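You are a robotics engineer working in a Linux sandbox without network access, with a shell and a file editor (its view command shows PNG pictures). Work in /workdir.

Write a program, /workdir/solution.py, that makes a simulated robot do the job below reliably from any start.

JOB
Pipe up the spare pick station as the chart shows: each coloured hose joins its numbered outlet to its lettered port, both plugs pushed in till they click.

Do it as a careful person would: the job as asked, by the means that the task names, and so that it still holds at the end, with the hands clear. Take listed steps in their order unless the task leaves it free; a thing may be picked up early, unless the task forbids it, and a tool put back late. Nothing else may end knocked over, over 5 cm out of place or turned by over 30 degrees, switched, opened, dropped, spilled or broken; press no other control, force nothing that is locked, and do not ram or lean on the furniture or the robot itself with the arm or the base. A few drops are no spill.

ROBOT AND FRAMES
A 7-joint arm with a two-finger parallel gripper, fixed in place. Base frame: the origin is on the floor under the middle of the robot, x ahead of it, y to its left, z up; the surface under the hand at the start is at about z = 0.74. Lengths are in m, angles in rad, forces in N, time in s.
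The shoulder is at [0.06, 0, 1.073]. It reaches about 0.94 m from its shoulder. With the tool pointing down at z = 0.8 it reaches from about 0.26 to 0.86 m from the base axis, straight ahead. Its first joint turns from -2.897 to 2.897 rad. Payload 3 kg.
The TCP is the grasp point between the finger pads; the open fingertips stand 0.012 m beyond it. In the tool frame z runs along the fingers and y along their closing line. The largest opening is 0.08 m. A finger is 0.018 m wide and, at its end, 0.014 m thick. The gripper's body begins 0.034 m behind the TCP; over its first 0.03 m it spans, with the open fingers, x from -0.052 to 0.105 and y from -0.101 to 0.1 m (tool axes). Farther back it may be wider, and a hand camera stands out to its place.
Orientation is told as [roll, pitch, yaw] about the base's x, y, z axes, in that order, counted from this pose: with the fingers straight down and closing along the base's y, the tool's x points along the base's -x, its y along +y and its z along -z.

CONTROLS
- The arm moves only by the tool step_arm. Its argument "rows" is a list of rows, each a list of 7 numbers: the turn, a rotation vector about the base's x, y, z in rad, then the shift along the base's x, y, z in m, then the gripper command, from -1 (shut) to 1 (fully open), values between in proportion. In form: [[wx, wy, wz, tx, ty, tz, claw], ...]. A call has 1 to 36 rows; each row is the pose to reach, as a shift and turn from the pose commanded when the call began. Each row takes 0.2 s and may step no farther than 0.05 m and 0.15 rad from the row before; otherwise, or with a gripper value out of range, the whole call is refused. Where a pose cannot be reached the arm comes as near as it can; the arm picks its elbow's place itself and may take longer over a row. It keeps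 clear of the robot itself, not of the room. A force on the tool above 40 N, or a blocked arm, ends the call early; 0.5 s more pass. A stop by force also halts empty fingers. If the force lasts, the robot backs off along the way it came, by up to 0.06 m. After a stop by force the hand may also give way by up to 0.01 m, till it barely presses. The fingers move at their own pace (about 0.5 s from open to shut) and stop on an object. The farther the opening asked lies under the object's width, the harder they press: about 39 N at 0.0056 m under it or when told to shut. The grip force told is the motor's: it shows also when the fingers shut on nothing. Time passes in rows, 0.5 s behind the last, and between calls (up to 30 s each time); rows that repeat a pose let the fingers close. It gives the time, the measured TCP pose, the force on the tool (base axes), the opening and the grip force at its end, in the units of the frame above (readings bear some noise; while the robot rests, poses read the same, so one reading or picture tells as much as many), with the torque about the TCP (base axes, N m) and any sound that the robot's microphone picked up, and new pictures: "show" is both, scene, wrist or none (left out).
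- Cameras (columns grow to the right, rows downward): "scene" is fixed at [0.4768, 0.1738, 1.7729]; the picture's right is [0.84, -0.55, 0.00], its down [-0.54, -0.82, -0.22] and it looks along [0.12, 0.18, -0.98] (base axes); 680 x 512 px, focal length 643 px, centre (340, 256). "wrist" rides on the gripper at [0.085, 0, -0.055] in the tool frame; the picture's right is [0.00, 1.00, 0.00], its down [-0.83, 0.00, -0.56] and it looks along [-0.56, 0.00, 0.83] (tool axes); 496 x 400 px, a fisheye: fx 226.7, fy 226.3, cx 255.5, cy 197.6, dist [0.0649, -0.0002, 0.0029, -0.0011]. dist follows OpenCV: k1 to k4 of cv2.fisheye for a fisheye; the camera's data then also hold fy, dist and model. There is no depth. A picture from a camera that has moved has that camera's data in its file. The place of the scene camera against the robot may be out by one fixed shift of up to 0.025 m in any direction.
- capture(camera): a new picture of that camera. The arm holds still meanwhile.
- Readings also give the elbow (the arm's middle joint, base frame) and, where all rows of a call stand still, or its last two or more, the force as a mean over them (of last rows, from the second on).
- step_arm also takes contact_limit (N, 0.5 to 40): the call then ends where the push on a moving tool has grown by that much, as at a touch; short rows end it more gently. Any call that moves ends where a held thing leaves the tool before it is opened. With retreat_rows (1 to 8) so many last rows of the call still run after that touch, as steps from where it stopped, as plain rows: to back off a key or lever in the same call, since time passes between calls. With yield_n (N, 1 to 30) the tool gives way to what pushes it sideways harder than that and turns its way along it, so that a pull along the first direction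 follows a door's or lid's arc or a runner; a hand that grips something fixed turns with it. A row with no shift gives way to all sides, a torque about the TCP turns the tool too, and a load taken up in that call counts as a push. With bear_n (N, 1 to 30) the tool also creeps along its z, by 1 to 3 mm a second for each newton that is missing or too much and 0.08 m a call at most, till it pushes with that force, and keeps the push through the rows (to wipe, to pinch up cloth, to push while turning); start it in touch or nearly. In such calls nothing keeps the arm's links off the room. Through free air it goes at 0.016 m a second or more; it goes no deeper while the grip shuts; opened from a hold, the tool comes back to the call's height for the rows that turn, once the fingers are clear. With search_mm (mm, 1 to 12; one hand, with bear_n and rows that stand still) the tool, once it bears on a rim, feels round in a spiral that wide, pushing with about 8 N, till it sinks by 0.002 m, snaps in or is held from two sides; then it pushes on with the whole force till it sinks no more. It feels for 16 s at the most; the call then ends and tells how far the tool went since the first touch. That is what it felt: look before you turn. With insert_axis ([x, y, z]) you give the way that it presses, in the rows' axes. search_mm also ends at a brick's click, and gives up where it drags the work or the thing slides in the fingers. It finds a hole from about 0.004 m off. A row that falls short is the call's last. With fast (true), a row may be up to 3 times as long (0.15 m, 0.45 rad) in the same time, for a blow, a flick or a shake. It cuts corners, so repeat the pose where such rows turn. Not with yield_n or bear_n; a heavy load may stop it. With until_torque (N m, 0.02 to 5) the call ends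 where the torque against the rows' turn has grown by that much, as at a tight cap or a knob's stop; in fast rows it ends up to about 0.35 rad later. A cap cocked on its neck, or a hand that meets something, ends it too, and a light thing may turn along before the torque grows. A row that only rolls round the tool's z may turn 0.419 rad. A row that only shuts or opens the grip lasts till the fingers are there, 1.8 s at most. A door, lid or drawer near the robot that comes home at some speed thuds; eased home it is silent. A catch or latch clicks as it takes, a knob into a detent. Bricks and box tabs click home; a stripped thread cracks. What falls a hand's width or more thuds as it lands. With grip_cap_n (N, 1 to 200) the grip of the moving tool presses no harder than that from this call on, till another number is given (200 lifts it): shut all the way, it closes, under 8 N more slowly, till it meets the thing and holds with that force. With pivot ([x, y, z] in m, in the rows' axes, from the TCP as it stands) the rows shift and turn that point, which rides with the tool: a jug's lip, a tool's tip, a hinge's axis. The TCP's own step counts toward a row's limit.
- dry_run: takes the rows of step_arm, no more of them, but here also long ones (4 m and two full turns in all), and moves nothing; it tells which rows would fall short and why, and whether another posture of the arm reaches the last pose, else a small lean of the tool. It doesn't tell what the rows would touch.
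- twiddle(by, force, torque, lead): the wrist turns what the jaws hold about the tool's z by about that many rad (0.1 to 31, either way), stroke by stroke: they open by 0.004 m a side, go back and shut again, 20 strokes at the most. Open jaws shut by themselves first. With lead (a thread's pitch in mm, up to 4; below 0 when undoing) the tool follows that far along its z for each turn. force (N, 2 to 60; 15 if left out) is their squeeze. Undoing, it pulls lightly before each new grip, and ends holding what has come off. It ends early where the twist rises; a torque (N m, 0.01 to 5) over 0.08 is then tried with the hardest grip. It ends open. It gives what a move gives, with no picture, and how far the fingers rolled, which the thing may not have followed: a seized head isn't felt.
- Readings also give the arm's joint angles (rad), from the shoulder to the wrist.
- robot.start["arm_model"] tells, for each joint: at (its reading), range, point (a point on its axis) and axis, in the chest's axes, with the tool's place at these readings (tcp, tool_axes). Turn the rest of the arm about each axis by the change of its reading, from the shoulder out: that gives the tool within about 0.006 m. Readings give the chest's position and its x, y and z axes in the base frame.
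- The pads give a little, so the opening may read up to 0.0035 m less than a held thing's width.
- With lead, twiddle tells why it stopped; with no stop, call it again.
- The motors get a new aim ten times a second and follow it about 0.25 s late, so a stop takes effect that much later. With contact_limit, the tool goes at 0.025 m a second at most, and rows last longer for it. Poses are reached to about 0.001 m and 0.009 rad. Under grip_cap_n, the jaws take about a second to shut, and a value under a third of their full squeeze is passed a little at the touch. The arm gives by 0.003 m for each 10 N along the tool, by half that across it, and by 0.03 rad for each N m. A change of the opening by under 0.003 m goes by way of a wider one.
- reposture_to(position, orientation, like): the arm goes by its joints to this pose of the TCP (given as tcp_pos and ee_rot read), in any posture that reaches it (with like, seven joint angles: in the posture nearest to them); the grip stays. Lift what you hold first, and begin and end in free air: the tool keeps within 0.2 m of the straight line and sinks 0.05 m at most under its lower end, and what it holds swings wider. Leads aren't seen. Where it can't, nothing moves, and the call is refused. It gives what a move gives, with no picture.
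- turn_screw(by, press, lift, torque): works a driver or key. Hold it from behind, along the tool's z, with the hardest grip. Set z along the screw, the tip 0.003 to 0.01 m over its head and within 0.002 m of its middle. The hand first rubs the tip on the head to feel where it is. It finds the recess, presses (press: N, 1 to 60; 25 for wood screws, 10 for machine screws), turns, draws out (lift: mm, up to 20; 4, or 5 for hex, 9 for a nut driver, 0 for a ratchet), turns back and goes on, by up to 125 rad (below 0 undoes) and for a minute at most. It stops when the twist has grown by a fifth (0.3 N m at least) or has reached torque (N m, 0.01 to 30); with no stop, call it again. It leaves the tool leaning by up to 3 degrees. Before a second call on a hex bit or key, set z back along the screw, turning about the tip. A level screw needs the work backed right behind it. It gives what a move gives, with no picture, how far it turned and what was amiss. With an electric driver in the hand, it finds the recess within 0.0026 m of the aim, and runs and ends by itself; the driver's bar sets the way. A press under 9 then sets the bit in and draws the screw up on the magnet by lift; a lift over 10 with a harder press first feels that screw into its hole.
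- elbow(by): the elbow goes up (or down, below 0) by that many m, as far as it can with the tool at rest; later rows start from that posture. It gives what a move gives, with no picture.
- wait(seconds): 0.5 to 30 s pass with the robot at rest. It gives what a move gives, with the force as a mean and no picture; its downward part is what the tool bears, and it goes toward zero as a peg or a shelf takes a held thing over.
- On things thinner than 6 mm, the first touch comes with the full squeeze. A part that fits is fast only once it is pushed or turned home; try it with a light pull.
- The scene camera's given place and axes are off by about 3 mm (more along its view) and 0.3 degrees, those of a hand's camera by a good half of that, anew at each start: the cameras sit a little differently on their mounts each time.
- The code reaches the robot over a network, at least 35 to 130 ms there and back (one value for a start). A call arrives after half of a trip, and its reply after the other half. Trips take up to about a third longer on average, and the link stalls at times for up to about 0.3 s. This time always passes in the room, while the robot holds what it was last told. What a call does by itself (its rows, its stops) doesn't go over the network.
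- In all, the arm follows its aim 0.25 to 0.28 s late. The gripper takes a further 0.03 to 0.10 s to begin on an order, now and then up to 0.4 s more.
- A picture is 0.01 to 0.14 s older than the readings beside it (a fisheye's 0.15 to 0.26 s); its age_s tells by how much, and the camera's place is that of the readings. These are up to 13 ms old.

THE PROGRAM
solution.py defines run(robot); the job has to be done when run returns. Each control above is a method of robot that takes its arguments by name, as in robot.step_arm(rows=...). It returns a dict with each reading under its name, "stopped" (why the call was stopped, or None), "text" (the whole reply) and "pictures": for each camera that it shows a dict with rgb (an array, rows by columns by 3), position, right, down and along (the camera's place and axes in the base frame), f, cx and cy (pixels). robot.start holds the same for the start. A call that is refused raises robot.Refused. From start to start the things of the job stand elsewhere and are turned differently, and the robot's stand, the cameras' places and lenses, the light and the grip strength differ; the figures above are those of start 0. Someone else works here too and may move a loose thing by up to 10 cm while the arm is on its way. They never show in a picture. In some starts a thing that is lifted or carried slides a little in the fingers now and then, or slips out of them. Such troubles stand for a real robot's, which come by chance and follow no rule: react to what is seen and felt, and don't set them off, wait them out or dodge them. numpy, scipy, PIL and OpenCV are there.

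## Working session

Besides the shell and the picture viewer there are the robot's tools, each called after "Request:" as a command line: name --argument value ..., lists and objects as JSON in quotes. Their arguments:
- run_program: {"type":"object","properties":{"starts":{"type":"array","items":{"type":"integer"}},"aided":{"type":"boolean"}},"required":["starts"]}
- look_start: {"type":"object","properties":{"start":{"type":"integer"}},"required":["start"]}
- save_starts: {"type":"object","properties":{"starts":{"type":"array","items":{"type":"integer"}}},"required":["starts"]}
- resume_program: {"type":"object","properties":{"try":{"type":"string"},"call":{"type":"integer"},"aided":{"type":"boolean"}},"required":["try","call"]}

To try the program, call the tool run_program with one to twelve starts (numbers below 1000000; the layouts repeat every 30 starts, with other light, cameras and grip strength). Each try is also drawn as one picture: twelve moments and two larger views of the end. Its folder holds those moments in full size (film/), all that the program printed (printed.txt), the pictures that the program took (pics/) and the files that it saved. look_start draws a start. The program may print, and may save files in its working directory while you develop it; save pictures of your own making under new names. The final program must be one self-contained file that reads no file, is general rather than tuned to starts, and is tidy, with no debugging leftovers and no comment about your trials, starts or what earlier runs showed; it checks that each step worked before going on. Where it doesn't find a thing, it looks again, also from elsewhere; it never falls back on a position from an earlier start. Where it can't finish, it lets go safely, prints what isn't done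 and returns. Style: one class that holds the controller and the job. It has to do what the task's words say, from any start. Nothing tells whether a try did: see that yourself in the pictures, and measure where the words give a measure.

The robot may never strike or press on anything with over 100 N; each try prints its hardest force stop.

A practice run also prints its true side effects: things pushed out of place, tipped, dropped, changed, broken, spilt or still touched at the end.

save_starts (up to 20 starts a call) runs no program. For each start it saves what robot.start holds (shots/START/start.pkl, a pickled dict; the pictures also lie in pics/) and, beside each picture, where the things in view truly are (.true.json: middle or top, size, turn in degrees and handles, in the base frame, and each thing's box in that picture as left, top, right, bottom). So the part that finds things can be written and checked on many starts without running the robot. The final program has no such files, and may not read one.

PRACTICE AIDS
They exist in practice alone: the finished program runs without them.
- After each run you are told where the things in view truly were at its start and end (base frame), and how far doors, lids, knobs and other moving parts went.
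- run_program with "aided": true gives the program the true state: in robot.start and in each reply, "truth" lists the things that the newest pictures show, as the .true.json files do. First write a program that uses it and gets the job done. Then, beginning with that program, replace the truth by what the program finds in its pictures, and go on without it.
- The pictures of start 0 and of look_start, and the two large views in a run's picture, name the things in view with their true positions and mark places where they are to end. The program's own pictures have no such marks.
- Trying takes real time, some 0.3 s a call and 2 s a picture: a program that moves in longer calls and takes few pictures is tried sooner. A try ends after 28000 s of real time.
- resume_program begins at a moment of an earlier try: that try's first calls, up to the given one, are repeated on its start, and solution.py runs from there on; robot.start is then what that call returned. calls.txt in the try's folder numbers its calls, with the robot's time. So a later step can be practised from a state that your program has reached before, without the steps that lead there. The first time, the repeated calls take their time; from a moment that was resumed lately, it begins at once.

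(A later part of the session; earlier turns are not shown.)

Request:
run_program --starts '[234,235,236,237,238,239,240,241,242,243,244,245]'

```text
start 234: the program ran to its end; ended at 956 s after 630 calls; force stops 0; side effects: none; picture: runs/052_start234/film.png
truly, at the start (base frame, m): blue air hose middle [0.335, 0.483, 0.743]; blue hose plug middle [0.422, 0.595, 0.746], turned -36.0 degrees; blue hose plug middle [0.255, 0.366, 0.746], turned -36.0 degrees; red air hose middle [0.666, 0.011, 0.743]; red hose plug middle [0.774, 0.102, 0.746], turned -52.0 degrees; red hose plug middle [0.551, -0.072, 0.746], turned -52.0 degrees; green air hose middle [0.205, 0.5, 0.743]; green hose plug middle [0.316, 0.589, 0.746], turned -49.0 degrees; green hose plug middle [0.101, 0.404, 0.746], turned -49.0 degrees; yellow air hose middle [0.58, 0.109, 0.743]; yellow hose plug middle [0.676, 0.213, 0.746], turned -44.0 degrees; yellow hose plug middle [0.478, 0.011, 0.746], turned -44.0 degrees; black air hose middle [0.299, 0.381, 0.743]; black hose plug middle [0.419, 0.456, 0.746], turned -55.0 degrees; black hose plug middle [0.181, 0.302, 0.746], turned -60.0 degrees
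truly, at the end (base frame, m): blue air hose middle [0.327, 0.296, 0.836]; blue hose plug middle [0.317, 0.239, 0.806], turned -114.0 degrees; blue hose plug middle [0.384, 0.313, 0.808], turned 112.0 degrees; red air hose middle [0.355, 0.26, 0.864]; red hose plug middle [0.278, 0.278, 0.806], turned -132.0 degrees; red hose plug middle [0.412, 0.285, 0.808], turned 113.0 degrees; green air hose middle [0.414, 0.184, 0.847]; green hose plug middle [0.44, 0.257, 0.808], turned 23.0 degrees; green hose plug middle [0.448, 0.108, 0.803], turned 9.0 degrees; yellow air hose middle [0.456, 0.19, 0.877]; yellow hose plug middle [0.469, 0.229, 0.808], turned -21.0 degrees; yellow hose plug middle [0.419, 0.137, 0.802], turned -8.0 degrees; black air hose middle [0.438, 0.166, 0.845]; black hose plug middle [0.37, 0.186, 0.8], turned 128.0 degrees; black hose plug middle [0.497, 0.2, 0.809], turned 115.0 degrees
All five hoses are plugged in as charted.

start 235: the program ran to its end; ended at 986 s after 640 calls; force stops 0; side effects: none; picture: runs/052_start235/film.png
truly, at the start (base frame, m): blue air hose middle [0.337, 0.506, 0.743]; blue hose plug middle [0.438, 0.606, 0.746], turned -43.0 degrees; blue hose plug middle [0.244, 0.4, 0.746], turned -43.0 degrees; red air hose middle [0.728, 0.226, 0.743]; red hose plug middle [0.792, 0.353, 0.746], turned -29.0 degrees; red hose plug middle [0.655, 0.105, 0.746], turned -29.0 degrees; green air hose middle [0.264, 0.607, 0.743]; green hose plug middle [0.365, 0.706, 0.746], turned -44.0 degrees; green hose plug middle [0.169, 0.501, 0.746], turned -44.0 degrees; yellow air hose middle [0.693, 0.235, 0.744]; yellow hose plug middle [0.812, 0.312, 0.746], turned -58.0 degrees; yellow hose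 plug middle [0.57, 0.165, 0.746], turned -58.0 degrees; black air hose middle [0.294, 0.569, 0.743]; black hose plug middle [0.386, 0.677, 0.746], turned -39.0 degrees; black hose plug middle [0.209, 0.456, 0.746], turned -39.0 degrees
truly, at the end (base frame, m): blue air hose middle [0.352, 0.384, 0.843]; blue hose plug middle [0.352, 0.346, 0.807], turned -113.0 degrees; blue hose plug middle [0.419, 0.419, 0.809], turned 112.0 degrees; red air hose middle [0.361, 0.388, 0.821]; red hose plug middle [0.313, 0.385, 0.806], turned -153.0 degrees; red hose plug middle [0.447, 0.391, 0.808], turned 112.0 degrees; green air hose middle [0.451, 0.29, 0.851]; green hose plug middle [0.476, 0.363, 0.808], turned 22.0 degrees; green hose plug middle [0.483, 0.214, 0.802], turned 11.0 degrees; yellow air hose middle [0.479, 0.298, 0.879]; yellow hose plug middle [0.504, 0.335, 0.809], turned -24.0 degrees; yellow hose plug middle [0.455, 0.243, 0.802], turned -7.0 degrees; black air hose middle [0.467, 0.325, 0.865]; black hose plug middle [0.405, 0.292, 0.801], turned 83.0 degrees; black hose plug middle [0.532, 0.306, 0.809], turned 113.0 degrees
All five hoses are plugged in as charted.

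start 236: the program ran to its end; ended at 769 s after 539 calls; force stops 0; side effects: none; picture: runs/052_start236/film.png
truly, at the start (base frame, m): blue air hose middle [0.44, 0.578, 0.743]; blue hose plug middle [0.554, 0.662, 0.746], turned -52.0 degrees; blue hose plug middle [0.332, 0.487, 0.746], turned -52.0 degrees; red air hose middle [0.753, 0.16, 0.743]; red hose plug middle [0.843, 0.269, 0.746], turned -42.0 degrees; red hose plug middle [0.656, 0.057, 0.746], turned -42.0 degrees; green air hose middle [0.405, 0.651, 0.743]; green hose plug middle [0.536, 0.706, 0.746], turned -64.0 degrees; green hose plug middle [0.277, 0.592, 0.746], turned -68.0 degrees; yellow air hose middle [0.7, 0.218, 0.743]; yellow hose plug middle [0.786, 0.33, 0.746], turned -40.0 degrees; yellow hose plug middle [0.606, 0.112, 0.746], turned -40.0 degrees; black air hose middle [0.314, 0.571, 0.743]; black hose plug middle [0.434, 0.645, 0.746], turned -57.0 degrees; black hose plug middle [0.196, 0.492, 0.746], turned -60.0 degrees
truly, at the end (base frame, m): blue air hose middle [0.431, 0.404, 0.864]; blue hose plug middle [0.423, 0.346, 0.807], turned -139.0 degrees; blue hose plug middle [0.49, 0.419, 0.809], turned 113.0 degrees; red air hose middle [0.449, 0.403, 0.875]; red hose plug middle [0.384, 0.384, 0.806], turned -152.0 degrees; red hose plug middle [0.518, 0.391, 0.809], turned 113.0 degrees; green air hose middle [0.523, 0.291, 0.85]; green hose plug middle [0.546, 0.363, 0.808], turned 23.0 degrees; green hose plug middle [0.554, 0.214, 0.802], turned 8.0 degrees; yellow air hose middle [0.553, 0.302, 0.876]; yellow hose plug middle [0.574, 0.335, 0.808], turned -68.0 degrees; yellow hose plug middle [0.525, 0.243, 0.802], turned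 -6.0 degrees; black air hose middle [0.54, 0.275, 0.847]; black hose plug middle [0.476, 0.293, 0.8], turned 157.0 degrees; black hose plug middle [0.603, 0.306, 0.808], turned 114.0 degrees
All five hoses are plugged in as charted.

start 237: the program ran to its end; ended at 730 s after 484 calls; force stops 0; side effects: none; picture: runs/052_start237/film.png
truly, at the start (base frame, m): blue air hose middle [0.399, 0.486, 0.743]; blue hose plug middle [0.513, 0.57, 0.746], turned -52.0 degrees; blue hose plug middle [0.291, 0.394, 0.746], turned -52.0 degrees; red air hose middle [0.767, 0.157, 0.743]; red hose plug middle [0.88, 0.242, 0.746], turned -55.0 degrees; red hose plug middle [0.648, 0.08, 0.746], turned -55.0 degrees; green air hose middle [0.306, 0.566, 0.743]; green hose plug middle [0.404, 0.668, 0.746], turned -42.0 degrees; green hose plug middle [0.216, 0.457, 0.746], turned -42.0 degrees; yellow air hose middle [0.672, 0.189, 0.743]; yellow hose plug middle [0.783, 0.277, 0.746], turned -54.0 degrees; yellow hose plug middle [0.555, 0.109, 0.746], turned -54.0 degrees; black air hose middle [0.393, 0.614, 0.743]; black hose plug middle [0.47, 0.733, 0.746], turned -31.0 degrees; black hose plug middle [0.324, 0.49, 0.746], turned -31.0 degrees
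truly, at the end (base frame, m): blue air hose middle [0.445, 0.398, 0.872]; blue hose plug middle [0.49, 0.419, 0.809], turned -68.0 degrees; blue hose plug middle [0.423, 0.344, 0.806], turned 7.0 degrees; red air hose middle [0.448, 0.408, 0.872]; red hose plug middle [0.384, 0.384, 0.807], turned -141.0 degrees; red hose plug middle [0.518, 0.391, 0.808], turned 114.0 degrees; green air hose middle [0.52, 0.29, 0.844]; green hose plug middle [0.547, 0.363, 0.808], turned 21.0 degrees; green hose plug middle [0.554, 0.214, 0.803], turned 5.0 degrees; yellow air hose middle [0.56, 0.297, 0.876]; yellow hose plug middle [0.575, 0.335, 0.808], turned -29.0 degrees; yellow hose plug middle [0.525, 0.243, 0.802], turned -7.0 degrees; black air hose middle [0.543, 0.272, 0.843]; black hose plug middle [0.476, 0.293, 0.8], turned 127.0 degrees; black hose plug middle [0.603, 0.306, 0.808], turned 112.0 degrees
All five hoses are plugged in as charted.

start 238: the program ran to its end; ended at 849 s after 586 calls; force stops 0; side effects: none; picture: runs/052_start238/film.png
truly, at the start (base frame, m): blue air hose middle [0.354, 0.483, 0.743]; blue hose plug middle [0.455, 0.582, 0.746], turned -43.0 degrees; blue hose plug middle [0.26, 0.377, 0.746], turned -43.0 degrees; red air hose middle [0.739, 0.131, 0.743]; red hose plug middle [0.853, 0.215, 0.746], turned -56.0 degrees; red hose plug middle [0.619, 0.055, 0.746], turned -56.0 degrees; green air hose middle [0.326, 0.587, 0.743]; green hose plug middle [0.435, 0.678, 0.746], turned -48.0 degrees; green hose plug middle [0.223, 0.49, 0.746], turned -49.0 degrees; yellow air hose middle [0.666, 0.183, 0.743]; yellow hose plug middle [0.758, 0.291, 0.746], turned -42.0 degrees; yellow hose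 plug middle [0.568, 0.081, 0.746], turned -42.0 degrees; black air hose middle [0.377, 0.573, 0.743]; black hose plug middle [0.479, 0.671, 0.746], turned -44.0 degrees; black hose plug middle [0.282, 0.468, 0.746], turned -44.0 degrees
truly, at the end (base frame, m): blue air hose middle [0.396, 0.361, 0.856]; blue hose plug middle [0.388, 0.31, 0.806], turned -114.0 degrees; blue hose plug middle [0.454, 0.384, 0.808], turned 113.0 degrees; red air hose middle [0.419, 0.37, 0.872]; red hose plug middle [0.349, 0.348, 0.806], turned -150.0 degrees; red hose plug middle [0.483, 0.356, 0.808], turned 112.0 degrees; green air hose middle [0.487, 0.258, 0.853]; green hose plug middle [0.511, 0.327, 0.808], turned -23.0 degrees; green hose plug middle [0.519, 0.179, 0.802], turned 7.0 degrees; yellow air hose middle [0.522, 0.264, 0.877]; yellow hose plug middle [0.539, 0.299, 0.808], turned -22.0 degrees; yellow hose plug middle [0.49, 0.207, 0.802], turned -8.0 degrees; black air hose middle [0.508, 0.239, 0.848]; black hose plug middle [0.441, 0.257, 0.8], turned 128.0 degrees; black hose plug middle [0.568, 0.271, 0.809], turned 112.0 degrees
All five hoses are plugged in as charted.

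start 239: the program ran to its end; ended at 745 s after 481 calls; force stops 0; side effects: none; picture: runs/052_start239/film.png
truly, at the start (base frame, m): blue air hose middle [0.381, 0.48, 0.743]; blue hose plug middle [0.483, 0.578, 0.746], turned -44.0 degrees; blue hose plug middle [0.285, 0.376, 0.746], turned -44.0 degrees; red air hose middle [0.701, 0.181, 0.744]; red hose plug middle [0.742, 0.316, 0.746], turned -18.0 degrees; red hose plug middle [0.647, 0.05, 0.746], turned -21.0 degrees; green air hose middle [0.314, 0.582, 0.743]; green hose plug middle [0.42, 0.676, 0.746], turned -46.0 degrees; green hose plug middle [0.215, 0.481, 0.746], turned -46.0 degrees; yellow air hose middle [0.686, 0.205, 0.743]; yellow hose plug middle [0.793, 0.298, 0.746], turned -51.0 degrees; yellow hose plug middle [0.573, 0.12, 0.746], turned -51.0 degrees; black air hose middle [0.414, 0.574, 0.743]; black hose plug middle [0.526, 0.66, 0.746], turned -50.0 degrees; black hose plug middle [0.308, 0.48, 0.746], turned -50.0 degrees
truly, at the end (base frame, m): blue air hose middle [0.438, 0.407, 0.854]; blue hose plug middle [0.423, 0.345, 0.806], turned -148.0 degrees; blue hose plug middle [0.49, 0.419, 0.809], turned 112.0 degrees; red air hose middle [0.452, 0.416, 0.86]; red hose plug middle [0.384, 0.384, 0.807], turned -107.0 degrees; red hose plug middle [0.518, 0.391, 0.808], turned 113.0 degrees; green air hose middle [0.522, 0.292, 0.85]; green hose plug middle [0.546, 0.363, 0.808], turned 23.0 degrees; green hose plug middle [0.554, 0.215, 0.802], turned 6.0 degrees; yellow air hose middle [0.56, 0.3, 0.876]; yellow hose plug middle [0.575, 0.334, 0.808], turned -41.0 degrees; yellow hose plug middle [0.526, 0.243, 0.803], turned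 -8.0 degrees; black air hose middle [0.543, 0.273, 0.846]; black hose plug middle [0.476, 0.292, 0.8], turned 128.0 degrees; black hose plug middle [0.603, 0.306, 0.808], turned 112.0 degrees
All five hoses are plugged in as charted.

start 240: the program ran to its end; ended at 893 s after 573 calls; force stops 0; side effects: none; picture: runs/052_start240/film.png
truly, at the start (base frame, m): blue air hose middle [0.406, 0.483, 0.745]; blue hose plug middle [0.499, 0.589, 0.746], turned -42.0 degrees; blue hose plug middle [0.332, 0.363, 0.746], turned -29.0 degrees; red air hose middle [0.821, 0.116, 0.743]; red hose plug middle [0.902, 0.232, 0.746], turned -37.0 degrees; red hose plug middle [0.733, 0.005, 0.746], turned -37.0 degrees; green air hose middle [0.384, 0.62, 0.743]; green hose plug middle [0.488, 0.716, 0.746], turned -45.0 degrees; green hose plug middle [0.287, 0.517, 0.746], turned -45.0 degrees; yellow air hose middle [0.749, 0.232, 0.743]; yellow hose plug middle [0.816, 0.357, 0.746], turned -30.0 degrees; yellow hose plug middle [0.673, 0.112, 0.746], turned -30.0 degrees; black air hose middle [0.459, 0.516, 0.743]; black hose plug middle [0.593, 0.562, 0.746], turned -67.0 degrees; black hose plug middle [0.326, 0.466, 0.746], turned -71.0 degrees
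truly, at the end (base frame, m): blue air hose middle [0.499, 0.401, 0.857]; blue hose plug middle [0.494, 0.345, 0.806], turned -113.0 degrees; blue hose plug middle [0.56, 0.419, 0.808], turned 106.0 degrees; red air hose middle [0.523, 0.394, 0.877]; red hose plug middle [0.454, 0.384, 0.806], turned -129.0 degrees; red hose plug middle [0.589, 0.391, 0.808], turned 109.0 degrees; green air hose middle [0.595, 0.297, 0.846]; green hose plug middle [0.617, 0.363, 0.808], turned -16.0 degrees; green hose plug middle [0.624, 0.214, 0.802], turned 8.0 degrees; yellow air hose middle [0.609, 0.318, 0.856]; yellow hose plug middle [0.646, 0.334, 0.808], turned -61.0 degrees; yellow hose plug middle [0.596, 0.243, 0.803], turned -7.0 degrees; black air hose middle [0.604, 0.328, 0.856]; black hose plug middle [0.547, 0.292, 0.8], turned 126.0 degrees; black hose plug middle [0.673, 0.306, 0.808], turned 78.0 degrees
All five hoses are plugged in as charted.

start 241: the program ran to its end; ended at 847 s after 566 calls; force stops 0; side effects: none; picture: runs/052_start241/film.png
truly, at the start (base frame, m): blue air hose middle [0.407, 0.547, 0.743]; blue hose plug middle [0.504, 0.65, 0.746], turned -42.0 degrees; blue hose plug middle [0.316, 0.439, 0.746], turned -42.0 degrees; red air hose middle [0.774, 0.149, 0.743]; red hose plug middle [0.89, 0.23, 0.746], turned -57.0 degrees; red hose plug middle [0.653, 0.077, 0.746], turned -57.0 degrees; green air hose middle [0.38, 0.666, 0.743]; green hose plug middle [0.482, 0.764, 0.746], turned -45.0 degrees; green hose plug middle [0.284, 0.562, 0.746], turned -45.0 degrees; yellow air hose middle [0.698, 0.224, 0.743]; yellow hose plug middle [0.796, 0.326, 0.746], turned -46.0 degrees; yellow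 hose plug middle [0.594, 0.128, 0.746], turned -46.0 degrees; black air hose middle [0.435, 0.617, 0.743]; black hose plug middle [0.535, 0.718, 0.746], turned -43.0 degrees; black hose plug middle [0.343, 0.51, 0.746], turned -43.0 degrees
truly, at the end (base frame, m): blue air hose middle [0.481, 0.413, 0.88]; blue hose plug middle [0.458, 0.38, 0.806], turned -117.0 degrees; blue hose plug middle [0.525, 0.455, 0.808], turned 113.0 degrees; red air hose middle [0.49, 0.396, 0.836]; red hose plug middle [0.42, 0.419, 0.806], turned 166.0 degrees; red hose plug middle [0.554, 0.426, 0.808], turned 108.0 degrees; green air hose middle [0.557, 0.331, 0.848]; green hose plug middle [0.581, 0.398, 0.808], turned -29.0 degrees; green hose plug middle [0.589, 0.25, 0.802], turned 9.0 degrees; yellow air hose middle [0.59, 0.343, 0.871]; yellow hose plug middle [0.611, 0.37, 0.808], turned -66.0 degrees; yellow hose plug middle [0.561, 0.278, 0.802], turned -8.0 degrees; black air hose middle [0.567, 0.33, 0.874]; black hose plug middle [0.511, 0.328, 0.8], turned 142.0 degrees; black hose plug middle [0.638, 0.342, 0.808], turned 88.0 degrees
All five hoses are plugged in as charted.

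start 242: the program ran to its end; ended at 792 s after 471 calls; force stops 0; side effects: none; picture: runs/052_start242/film.png
truly, at the start (base frame, m): blue air hose middle [0.305, 0.445, 0.743]; blue hose plug middle [0.412, 0.538, 0.746], turned -47.0 degrees; blue hose plug middle [0.205, 0.345, 0.746], turned -47.0 degrees; red air hose middle [0.746, 0.161, 0.743]; red hose plug middle [0.811, 0.287, 0.746], turned -29.0 degrees; red hose plug middle [0.672, 0.04, 0.746], turned -29.0 degrees; green air hose middle [0.233, 0.512, 0.743]; green hose plug middle [0.343, 0.602, 0.746], turned -49.0 degrees; green hose plug middle [0.129, 0.416, 0.746], turned -49.0 degrees; yellow air hose middle [0.605, 0.145, 0.743]; yellow hose plug middle [0.698, 0.252, 0.746], turned -43.0 degrees; yellow hose plug middle [0.506, 0.044, 0.746], turned -43.0 degrees; black air hose middle [0.283, 0.489, 0.743]; black hose plug middle [0.38, 0.592, 0.746], turned -41.0 degrees; black hose plug middle [0.193, 0.38, 0.746], turned -41.0 degrees
truly, at the end (base frame, m): blue air hose middle [0.356, 0.331, 0.854]; blue hose plug middle [0.352, 0.274, 0.805], turned -117.0 degrees; blue hose plug middle [0.419, 0.349, 0.809], turned 112.0 degrees; red air hose middle [0.377, 0.34, 0.872]; red hose plug middle [0.313, 0.314, 0.806], turned -151.0 degrees; red hose plug middle [0.447, 0.32, 0.809], turned 112.0 degrees; green air hose middle [0.45, 0.22, 0.847]; green hose plug middle [0.476, 0.292, 0.808], turned 21.0 degrees; green hose plug middle [0.483, 0.144, 0.802], turned 8.0 degrees; yellow air hose middle [0.484, 0.232, 0.878]; yellow hose plug middle [0.504, 0.264, 0.809], turned -64.0 degrees; yellow hose plug middle [0.455, 0.172, 0.803], turned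 -8.0 degrees; black air hose middle [0.472, 0.203, 0.845]; black hose plug middle [0.405, 0.222, 0.8], turned 127.0 degrees; black hose plug middle [0.532, 0.236, 0.808], turned 113.0 degrees
All five hoses are plugged in as charted.

start 243: the program ran to its end; ended at 776 s after 544 calls; force stops 0; side effects: none; picture: runs/052_start243/film.png
truly, at the start (base frame, m): blue air hose middle [0.372, 0.508, 0.743]; blue hose plug middle [0.479, 0.601, 0.746], turned -47.0 degrees; blue hose plug middle [0.271, 0.409, 0.746], turned -47.0 degrees; red air hose middle [0.744, 0.153, 0.743]; red hose plug middle [0.829, 0.267, 0.746], turned -39.0 degrees; red hose plug middle [0.651, 0.046, 0.746], turned -39.0 degrees; green air hose middle [0.428, 0.66, 0.743]; green hose plug middle [0.543, 0.742, 0.746], turned -53.0 degrees; green hose plug middle [0.319, 0.57, 0.746], turned -53.0 degrees; yellow air hose middle [0.702, 0.197, 0.743]; yellow hose plug middle [0.789, 0.309, 0.746], turned -40.0 degrees; yellow hose plug middle [0.608, 0.092, 0.746], turned -40.0 degrees; black air hose middle [0.421, 0.581, 0.743]; black hose plug middle [0.54, 0.658, 0.746], turned -55.0 degrees; black hose plug middle [0.307, 0.497, 0.746], turned -55.0 degrees
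truly, at the end (base frame, m): blue air hose middle [0.447, 0.384, 0.88]; blue hose plug middle [0.423, 0.345, 0.806], turned -158.0 degrees; blue hose plug middle [0.49, 0.419, 0.808], turned 112.0 degrees; red air hose middle [0.439, 0.418, 0.848]; red hose plug middle [0.384, 0.384, 0.806], turned -127.0 degrees; red hose plug middle [0.518, 0.391, 0.808], turned 112.0 degrees; green air hose middle [0.521, 0.291, 0.848]; green hose plug middle [0.547, 0.363, 0.808], turned -10.0 degrees; green hose plug middle [0.554, 0.214, 0.802], turned 8.0 degrees; yellow air hose middle [0.558, 0.299, 0.877]; yellow hose plug middle [0.574, 0.335, 0.808], turned -29.0 degrees; yellow hose plug middle [0.526, 0.243, 0.803], turned -8.0 degrees; black air hose middle [0.542, 0.274, 0.844]; black hose plug middle [0.476, 0.292, 0.8], turned 127.0 degrees; black hose plug middle [0.603, 0.306, 0.808], turned 113.0 degrees
All five hoses are plugged in as charted.

start 244: the program ran to its end; ended at 859 s after 543 calls; force stops 0; side effects: none; picture: runs/052_start244/film.png
truly, at the start (base frame, m): blue air hose middle [0.343, 0.573, 0.743]; blue hose plug middle [0.454, 0.661, 0.746], turned -50.0 degrees; blue hose plug middle [0.239, 0.477, 0.746], turned -49.0 degrees; red air hose middle [0.716, 0.142, 0.743]; red hose plug middle [0.825, 0.232, 0.746], turned -53.0 degrees; red hose plug middle [0.6, 0.06, 0.746], turned -53.0 degrees; green air hose middle [0.228, 0.602, 0.743]; green hose plug middle [0.333, 0.698, 0.746], turned -46.0 degrees; green hose plug middle [0.13, 0.5, 0.746], turned -46.0 degrees; yellow air hose middle [0.635, 0.19, 0.743]; yellow hose plug middle [0.738, 0.287, 0.746], turned -49.0 degrees; yellow hose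 plug middle [0.526, 0.1, 0.746], turned -49.0 degrees; black air hose middle [0.291, 0.492, 0.743]; black hose plug middle [0.401, 0.58, 0.746], turned -53.0 degrees; black hose plug middle [0.198, 0.387, 0.746], turned -40.0 degrees
truly, at the end (base frame, m): blue air hose middle [0.363, 0.403, 0.842]; blue hose plug middle [0.352, 0.345, 0.806], turned -146.0 degrees; blue hose plug middle [0.419, 0.419, 0.808], turned 112.0 degrees; red air hose middle [0.384, 0.367, 0.857]; red hose plug middle [0.313, 0.385, 0.807], turned -141.0 degrees; red hose plug middle [0.447, 0.391, 0.808], turned 113.0 degrees; green air hose middle [0.458, 0.295, 0.862]; green hose plug middle [0.476, 0.363, 0.809], turned -29.0 degrees; green hose plug middle [0.483, 0.214, 0.802], turned 9.0 degrees; yellow air hose middle [0.487, 0.299, 0.877]; yellow hose plug middle [0.504, 0.334, 0.809], turned -25.0 degrees; yellow hose plug middle [0.455, 0.243, 0.802], turned -7.0 degrees; black air hose middle [0.472, 0.271, 0.848]; black hose plug middle [0.405, 0.292, 0.8], turned 129.0 degrees; black hose plug middle [0.532, 0.306, 0.808], turned 113.0 degrees
All five hoses are plugged in as charted.

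start 245: the program ran to its end; ended at 883 s after 573 calls; force stops 0; side effects: none; picture: runs/052_start245/film.png
truly, at the start (base frame, m): blue air hose middle [0.345, 0.383, 0.743]; blue hose plug middle [0.463, 0.462, 0.746], turned -54.0 degrees; blue hose plug middle [0.233, 0.297, 0.746], turned -54.0 degrees; red air hose middle [0.648, 0.07, 0.743]; red hose plug middle [0.691, 0.204, 0.746], turned -23.0 degrees; red hose plug middle [0.597, -0.062, 0.746], turned -21.0 degrees; green air hose middle [0.263, 0.497, 0.743]; green hose plug middle [0.364, 0.597, 0.746], turned -43.0 degrees; green hose plug middle [0.169, 0.391, 0.746], turned -43.0 degrees; yellow air hose middle [0.676, 0.046, 0.744]; yellow hose plug middle [0.783, 0.132, 0.746], turned -41.0 degrees; yellow hose plug middle [0.544, 0.008, 0.746], turned -81.0 degrees; black air hose middle [0.254, 0.413, 0.743]; black hose plug middle [0.374, 0.488, 0.746], turned -56.0 degrees; black hose plug middle [0.14, 0.33, 0.746], turned -56.0 degrees; control box middle [0.718, -0.223, 0.765], turned -48.0 degrees
truly, at the end (base frame, m): blue air hose middle [0.357, 0.264, 0.848]; blue hose plug middle [0.352, 0.204, 0.806], turned -129.0 degrees; blue hose plug middle [0.419, 0.278, 0.808], turned 113.0 degrees; red air hose middle [0.373, 0.277, 0.845]; red hose plug middle [0.313, 0.242, 0.806], turned -152.0 degrees; red hose plug middle [0.448, 0.25, 0.808], turned 111.0 degrees; green air hose middle [0.456, 0.151, 0.861]; green hose plug middle [0.475, 0.221, 0.808], turned -19.0 degrees; green hose plug middle [0.483, 0.073, 0.802], turned 8.0 degrees; yellow air hose middle [0.487, 0.152, 0.878]; yellow hose plug middle [0.504, 0.193, 0.808],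 turned 67.0 degrees; yellow hose plug middle [0.455, 0.101, 0.802], turned -95.0 degrees; black air hose middle [0.471, 0.132, 0.85]; black hose plug middle [0.405, 0.151, 0.8], turned 127.0 degrees; black hose plug middle [0.532, 0.165, 0.808], turned 112.0 degrees
All five hoses are plugged in as charted.
```

Request:
run_program --starts '[246,247,248,249,250,251]'

```text
start 246: the program ran to its end; ended at 716 s after 463 calls; force stops 0; side effects: none; picture: runs/053_start246/film.png
truly, at the start (base frame, m): blue air hose middle [0.39, 0.462, 0.743]; blue hose plug middle [0.492, 0.561, 0.746], turned -44.0 degrees; blue hose plug middle [0.296, 0.357, 0.746], turned -44.0 degrees; red air hose middle [0.762, 0.033, 0.743]; red hose plug middle [0.862, 0.133, 0.746], turned -47.0 degrees; red hose plug middle [0.655, -0.06, 0.746], turned -47.0 degrees; green air hose middle [0.335, 0.564, 0.743]; green hose plug middle [0.439, 0.661, 0.746], turned -45.0 degrees; green hose plug middle [0.239, 0.461, 0.746], turned -45.0 degrees; yellow air hose middle [0.725, 0.162, 0.743]; yellow hose plug middle [0.803, 0.28, 0.746], turned -36.0 degrees; yellow hose plug middle [0.638, 0.05, 0.746], turned -36.0 degrees; black air hose middle [0.335, 0.488, 0.743]; black hose plug middle [0.446, 0.576, 0.746], turned -50.0 degrees; black hose plug middle [0.23, 0.394, 0.746], turned -50.0 degrees; control box middle [0.788, -0.152, 0.765], turned -48.0 degrees
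truly, at the end (base frame, m): blue air hose middle [0.432, 0.334, 0.858]; blue hose plug middle [0.423, 0.274, 0.806], turned -116.0 degrees; blue hose plug middle [0.49, 0.349, 0.809], turned 112.0 degrees; red air hose middle [0.45, 0.34, 0.87]; red hose plug middle [0.384, 0.313, 0.807], turned -148.0 degrees; green air hose middle [0.52, 0.221, 0.841]; green hose plug middle [0.546, 0.292, 0.809], turned -12.0 degrees; green hose plug middle [0.554, 0.144, 0.802], turned 8.0 degrees; yellow air hose middle [0.536, 0.247, 0.859]; yellow hose plug middle [0.574, 0.264, 0.808], turned -70.0 degrees; yellow hose plug middle [0.526, 0.172, 0.803], turned -9.0 degrees; black air hose middle [0.534, 0.257, 0.858]; black hose plug middle [0.476, 0.222, 0.8], turned 131.0 degrees; black hose plug middle [0.603, 0.236, 0.808], turned 112.0 degrees
All five hoses are plugged in as charted.

start 247: the program ran to its end; ended at 883 s after 596 calls; force stops 0; side effects: none; picture: runs/053_start247/film.png
truly, at the start (base frame, m): blue air hose middle [0.386, 0.371, 0.743]; blue hose plug middle [0.479, 0.477, 0.746], turned -39.0 degrees; blue hose plug middle [0.3, 0.259, 0.746], turned -39.0 degrees; red air hose middle [0.764, -0.021, 0.743]; red hose plug middle [0.834, 0.102, 0.746], turned -32.0 degrees; red hose plug middle [0.685, -0.138, 0.746], turned -32.0 degrees; green air hose middle [0.382, 0.493, 0.743]; green hose plug middle [0.504, 0.564, 0.746], turned -58.0 degrees; green hose plug middle [0.264, 0.415, 0.746], turned -58.0 degrees; yellow air hose middle [0.679, 0.089, 0.743]; yellow hose plug middle [0.76, 0.205, 0.746], turned -37.0 degrees; yellow hose plug middle [0.589, -0.021, 0.746], turned -37.0 degrees; black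 air hose middle [0.322, 0.438, 0.743]; black hose plug middle [0.445, 0.509, 0.746], turned -58.0 degrees; black hose plug middle [0.205, 0.359, 0.746], turned -58.0 degrees
truly, at the end (base frame, m): blue air hose middle [0.43, 0.26, 0.862]; blue hose plug middle [0.423, 0.203, 0.806], turned -151.0 degrees; blue hose plug middle [0.49, 0.278, 0.808], turned 113.0 degrees; red air hose middle [0.445, 0.263, 0.872]; red hose plug middle [0.518, 0.25, 0.808], turned -69.0 degrees; red hose plug middle [0.384, 0.242, 0.806], turned 45.0 degrees; green air hose middle [0.529, 0.15, 0.862]; green hose plug middle [0.547, 0.221, 0.808], turned 19.0 degrees; green hose plug middle [0.554, 0.073, 0.802], turned 8.0 degrees; yellow air hose middle [0.553, 0.16, 0.877]; yellow hose plug middle [0.574, 0.193, 0.808], turned -66.0 degrees; yellow hose plug middle [0.525, 0.101, 0.803], turned -7.0 degrees; black air hose middle [0.533, 0.14, 0.869]; black hose plug middle [0.476, 0.151, 0.8], turned 130.0 degrees; black hose plug middle [0.603, 0.165, 0.808], turned 113.0 degrees
All five hoses are plugged in as charted.

start 248: the program ran to its end; ended at 836 s after 542 calls; force stops 0; side effects: none; picture: runs/053_start248/film.png
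truly, at the start (base frame, m): blue air hose middle [0.334, 0.316, 0.743]; blue hose plug middle [0.436, 0.415, 0.746], turned -44.0 degrees; blue hose plug middle [0.24, 0.211, 0.746], turned -44.0 degrees; red air hose middle [0.716, -0.065, 0.743]; red hose plug middle [0.796, 0.051, 0.746], turned -37.0 degrees; red hose plug middle [0.627, -0.176, 0.746], turned -37.0 degrees; green air hose middle [0.284, 0.419, 0.743]; green hose plug middle [0.397, 0.504, 0.746], turned -51.0 degrees; green hose plug middle [0.177, 0.326, 0.746], turned -51.0 degrees; yellow air hose middle [0.63, 0.035, 0.743]; yellow hose plug middle [0.721, 0.144, 0.746], turned -41.0 degrees; yellow hose plug middle [0.533, -0.068, 0.746], turned -41.0 degrees; black air hose middle [0.295, 0.366, 0.743]; black hose plug middle [0.403, 0.458, 0.746], turned -47.0 degrees; black hose plug middle [0.194, 0.267, 0.746], turned -48.0 degrees
truly, at the end (base frame, m): blue air hose middle [0.392, 0.223, 0.861]; blue hose plug middle [0.387, 0.168, 0.806], turned -115.0 degrees; blue hose plug middle [0.454, 0.242, 0.808], turned 113.0 degrees; red air hose middle [0.411, 0.22, 0.876]; red hose plug middle [0.483, 0.214, 0.809], turned -67.0 degrees; red hose plug middle [0.349, 0.207, 0.806], turned 72.0 degrees; green air hose middle [0.497, 0.117, 0.866]; green hose plug middle [0.51, 0.186, 0.808], turned 23.0 degrees; green hose plug middle [0.518, 0.038, 0.802], turned 8.0 degrees; yellow air hose middle [0.519, 0.124, 0.877]; yellow hose plug middle [0.54, 0.158, 0.808], turned -63.0 degrees; yellow hose plug middle [0.49, 0.066, 0.803], turned -8.0 degrees; black air hose middle [0.498, 0.108, 0.871]; black hose plug middle [0.441, 0.116, 0.8], turned 124.0 degrees; black hose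 plug middle [0.568, 0.13, 0.808], turned 113.0 degrees
All five hoses are plugged in as charted.

start 249: the program ran to its end; ended at 671 s after 424 calls; force stops 0; side effects: none; picture: runs/053_start249/film.png
truly, at the start (base frame, m): blue air hose middle [0.298, 0.363, 0.743]; blue hose plug middle [0.405, 0.456, 0.746], turned -47.0 degrees; blue hose plug middle [0.197, 0.264, 0.746], turned -47.0 degrees; red air hose middle [0.703, 0.017, 0.743]; red hose plug middle [0.77, 0.142, 0.746], turned -30.0 degrees; red hose plug middle [0.628, -0.103, 0.746], turned -30.0 degrees; green air hose middle [0.233, 0.441, 0.743]; green hose plug middle [0.329, 0.545, 0.746], turned -41.0 degrees; green hose plug middle [0.144, 0.331, 0.746], turned -41.0 degrees; yellow air hose middle [0.651, 0.102, 0.743]; yellow hose plug middle [0.755, 0.198, 0.746], turned -49.0 degrees; yellow hose plug middle [0.54, 0.013, 0.746], turned -49.0 degrees; black air hose middle [0.309, 0.475, 0.743]; black hose plug middle [0.415, 0.569, 0.746], turned -46.0 degrees; black hose plug middle [0.209, 0.374, 0.746], turned -47.0 degrees; control box middle [0.718, -0.223, 0.765], turned -48.0 degrees
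truly, at the end (base frame, m): blue air hose middle [0.375, 0.239, 0.88]; blue hose plug middle [0.352, 0.203, 0.806], turned -140.0 degrees; blue hose plug middle [0.419, 0.278, 0.808], turned 112.0 degrees; red air hose middle [0.375, 0.253, 0.878]; red hose plug middle [0.313, 0.243, 0.806], turned -152.0 degrees; red hose plug middle [0.447, 0.25, 0.809], turned 114.0 degrees; green air hose middle [0.448, 0.148, 0.845]; green hose plug middle [0.475, 0.221, 0.808], turned 23.0 degrees; green hose plug middle [0.483, 0.073, 0.802], turned 9.0 degrees; yellow air hose middle [0.489, 0.155, 0.877]; yellow hose plug middle [0.504, 0.193, 0.808], turned -22.0 degrees; yellow hose plug middle [0.455, 0.101, 0.802], turned -8.0 degrees; black air hose middle [0.462, 0.141, 0.87]; black hose plug middle [0.406, 0.151, 0.8], turned 128.0 degrees; black hose plug middle [0.532, 0.165, 0.808], turned 112.0 degrees
All five hoses are plugged in as charted.

start 250: the program ran to its end; ended at 720 s after 461 calls; force stops 0; side effects: none; picture: runs/053_start250/film.png
truly, at the start (base frame, m): blue air hose middle [0.279, 0.476, 0.743]; blue hose plug middle [0.391, 0.563, 0.746], turned -50.0 degrees; blue hose plug middle [0.174, 0.381, 0.746], turned -50.0 degrees; red air hose middle [0.655, 0.12, 0.743]; red hose plug middle [0.773, 0.198, 0.746], turned -58.0 degrees; red hose plug middle [0.531, 0.05, 0.746], turned -58.0 degrees; green air hose middle [0.221, 0.566, 0.743]; green hose plug middle [0.314, 0.673, 0.746], turned -39.0 degrees; green hose plug middle [0.136, 0.453, 0.746], turned -39.0 degrees; yellow air hose middle [0.672, 0.232, 0.743]; yellow hose plug middle [0.769, 0.335, 0.746], turned -45.0 degrees; yellow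 hose plug middle [0.568, 0.136, 0.746], turned -45.0 degrees; black air hose middle [0.236, 0.514, 0.743]; black hose plug middle [0.336, 0.615, 0.746], turned -43.0 degrees; black hose plug middle [0.143, 0.408, 0.746], turned -43.0 degrees
truly, at the end (base frame, m): blue air hose middle [0.33, 0.367, 0.861]; blue hose plug middle [0.317, 0.31, 0.806], turned -156.0 degrees; blue hose plug middle [0.384, 0.384, 0.808], turned 113.0 degrees; red air hose middle [0.342, 0.379, 0.866]; red hose plug middle [0.278, 0.349, 0.806], turned -148.0 degrees; red hose plug middle [0.412, 0.356, 0.808], turned 113.0 degrees; green air hose middle [0.413, 0.254, 0.845]; green hose plug middle [0.44, 0.327, 0.808], turned 23.0 degrees; green hose plug middle [0.448, 0.179, 0.802], turned 7.0 degrees; yellow air hose middle [0.45, 0.263, 0.878]; yellow hose plug middle [0.468, 0.299, 0.808], turned -22.0 degrees; yellow hose plug middle [0.419, 0.208, 0.802], turned -8.0 degrees; black air hose middle [0.438, 0.235, 0.843]; black hose plug middle [0.37, 0.257, 0.8], turned 128.0 degrees; black hose plug middle [0.497, 0.271, 0.809], turned 114.0 degrees
All five hoses are plugged in as charted.

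start 251: the program ran to its end; ended at 748 s after 487 calls; force stops 0; side effects: none; picture: runs/053_start251/film.png
truly, at the start (base frame, m): blue air hose middle [0.384, 0.383, 0.743]; blue hose plug middle [0.506, 0.455, 0.746], turned -60.0 degrees; blue hose plug middle [0.269, 0.301, 0.746], turned -57.0 degrees; red air hose middle [0.762, 0.052, 0.743]; red hose plug middle [0.844, 0.168, 0.746], turned -37.0 degrees; red hose plug middle [0.673, -0.058, 0.746], turned -37.0 degrees; green air hose middle [0.307, 0.512, 0.743]; green hose plug middle [0.407, 0.611, 0.746], turned -43.0 degrees; green hose plug middle [0.213, 0.406, 0.746], turned -44.0 degrees; yellow air hose middle [0.641, 0.079, 0.743]; yellow hose plug middle [0.701, 0.207, 0.746], turned -27.0 degrees; yellow hose plug middle [0.573, -0.045, 0.746], turned -27.0 degrees; black air hose middle [0.348, 0.502, 0.743]; black hose plug middle [0.449, 0.602, 0.746], turned -43.0 degrees; black hose plug middle [0.255, 0.396, 0.746], turned -43.0 degrees; control box middle [0.753, -0.187, 0.765], turned -48.0 degrees
truly, at the end (base frame, m): blue air hose middle [0.399, 0.296, 0.859]; blue hose plug middle [0.388, 0.239, 0.806], turned -157.0 degrees; blue hose plug middle [0.455, 0.313, 0.809], turned 113.0 degrees; red air hose middle [0.418, 0.295, 0.874]; red hose plug middle [0.348, 0.278, 0.806], turned -148.0 degrees; red hose plug middle [0.483, 0.285, 0.808], turned 112.0 degrees; green air hose middle [0.486, 0.184, 0.853]; green hose plug middle [0.511, 0.257, 0.808], turned 21.0 degrees; green hose plug middle [0.518, 0.109, 0.802], turned 6.0 degrees; yellow air hose middle [0.523, 0.191, 0.878]; yellow hose plug middle [0.539, 0.229, 0.808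], turned -21.0 degrees; yellow hose plug middle [0.49, 0.137, 0.803], turned -7.0 degrees; black air hose middle [0.497, 0.177, 0.871]; black hose plug middle [0.441, 0.187, 0.8], turned 128.0 degrees; black hose plug middle [0.567, 0.2, 0.808], turned 114.0 degrees
All five hoses are plugged in as charted.
```

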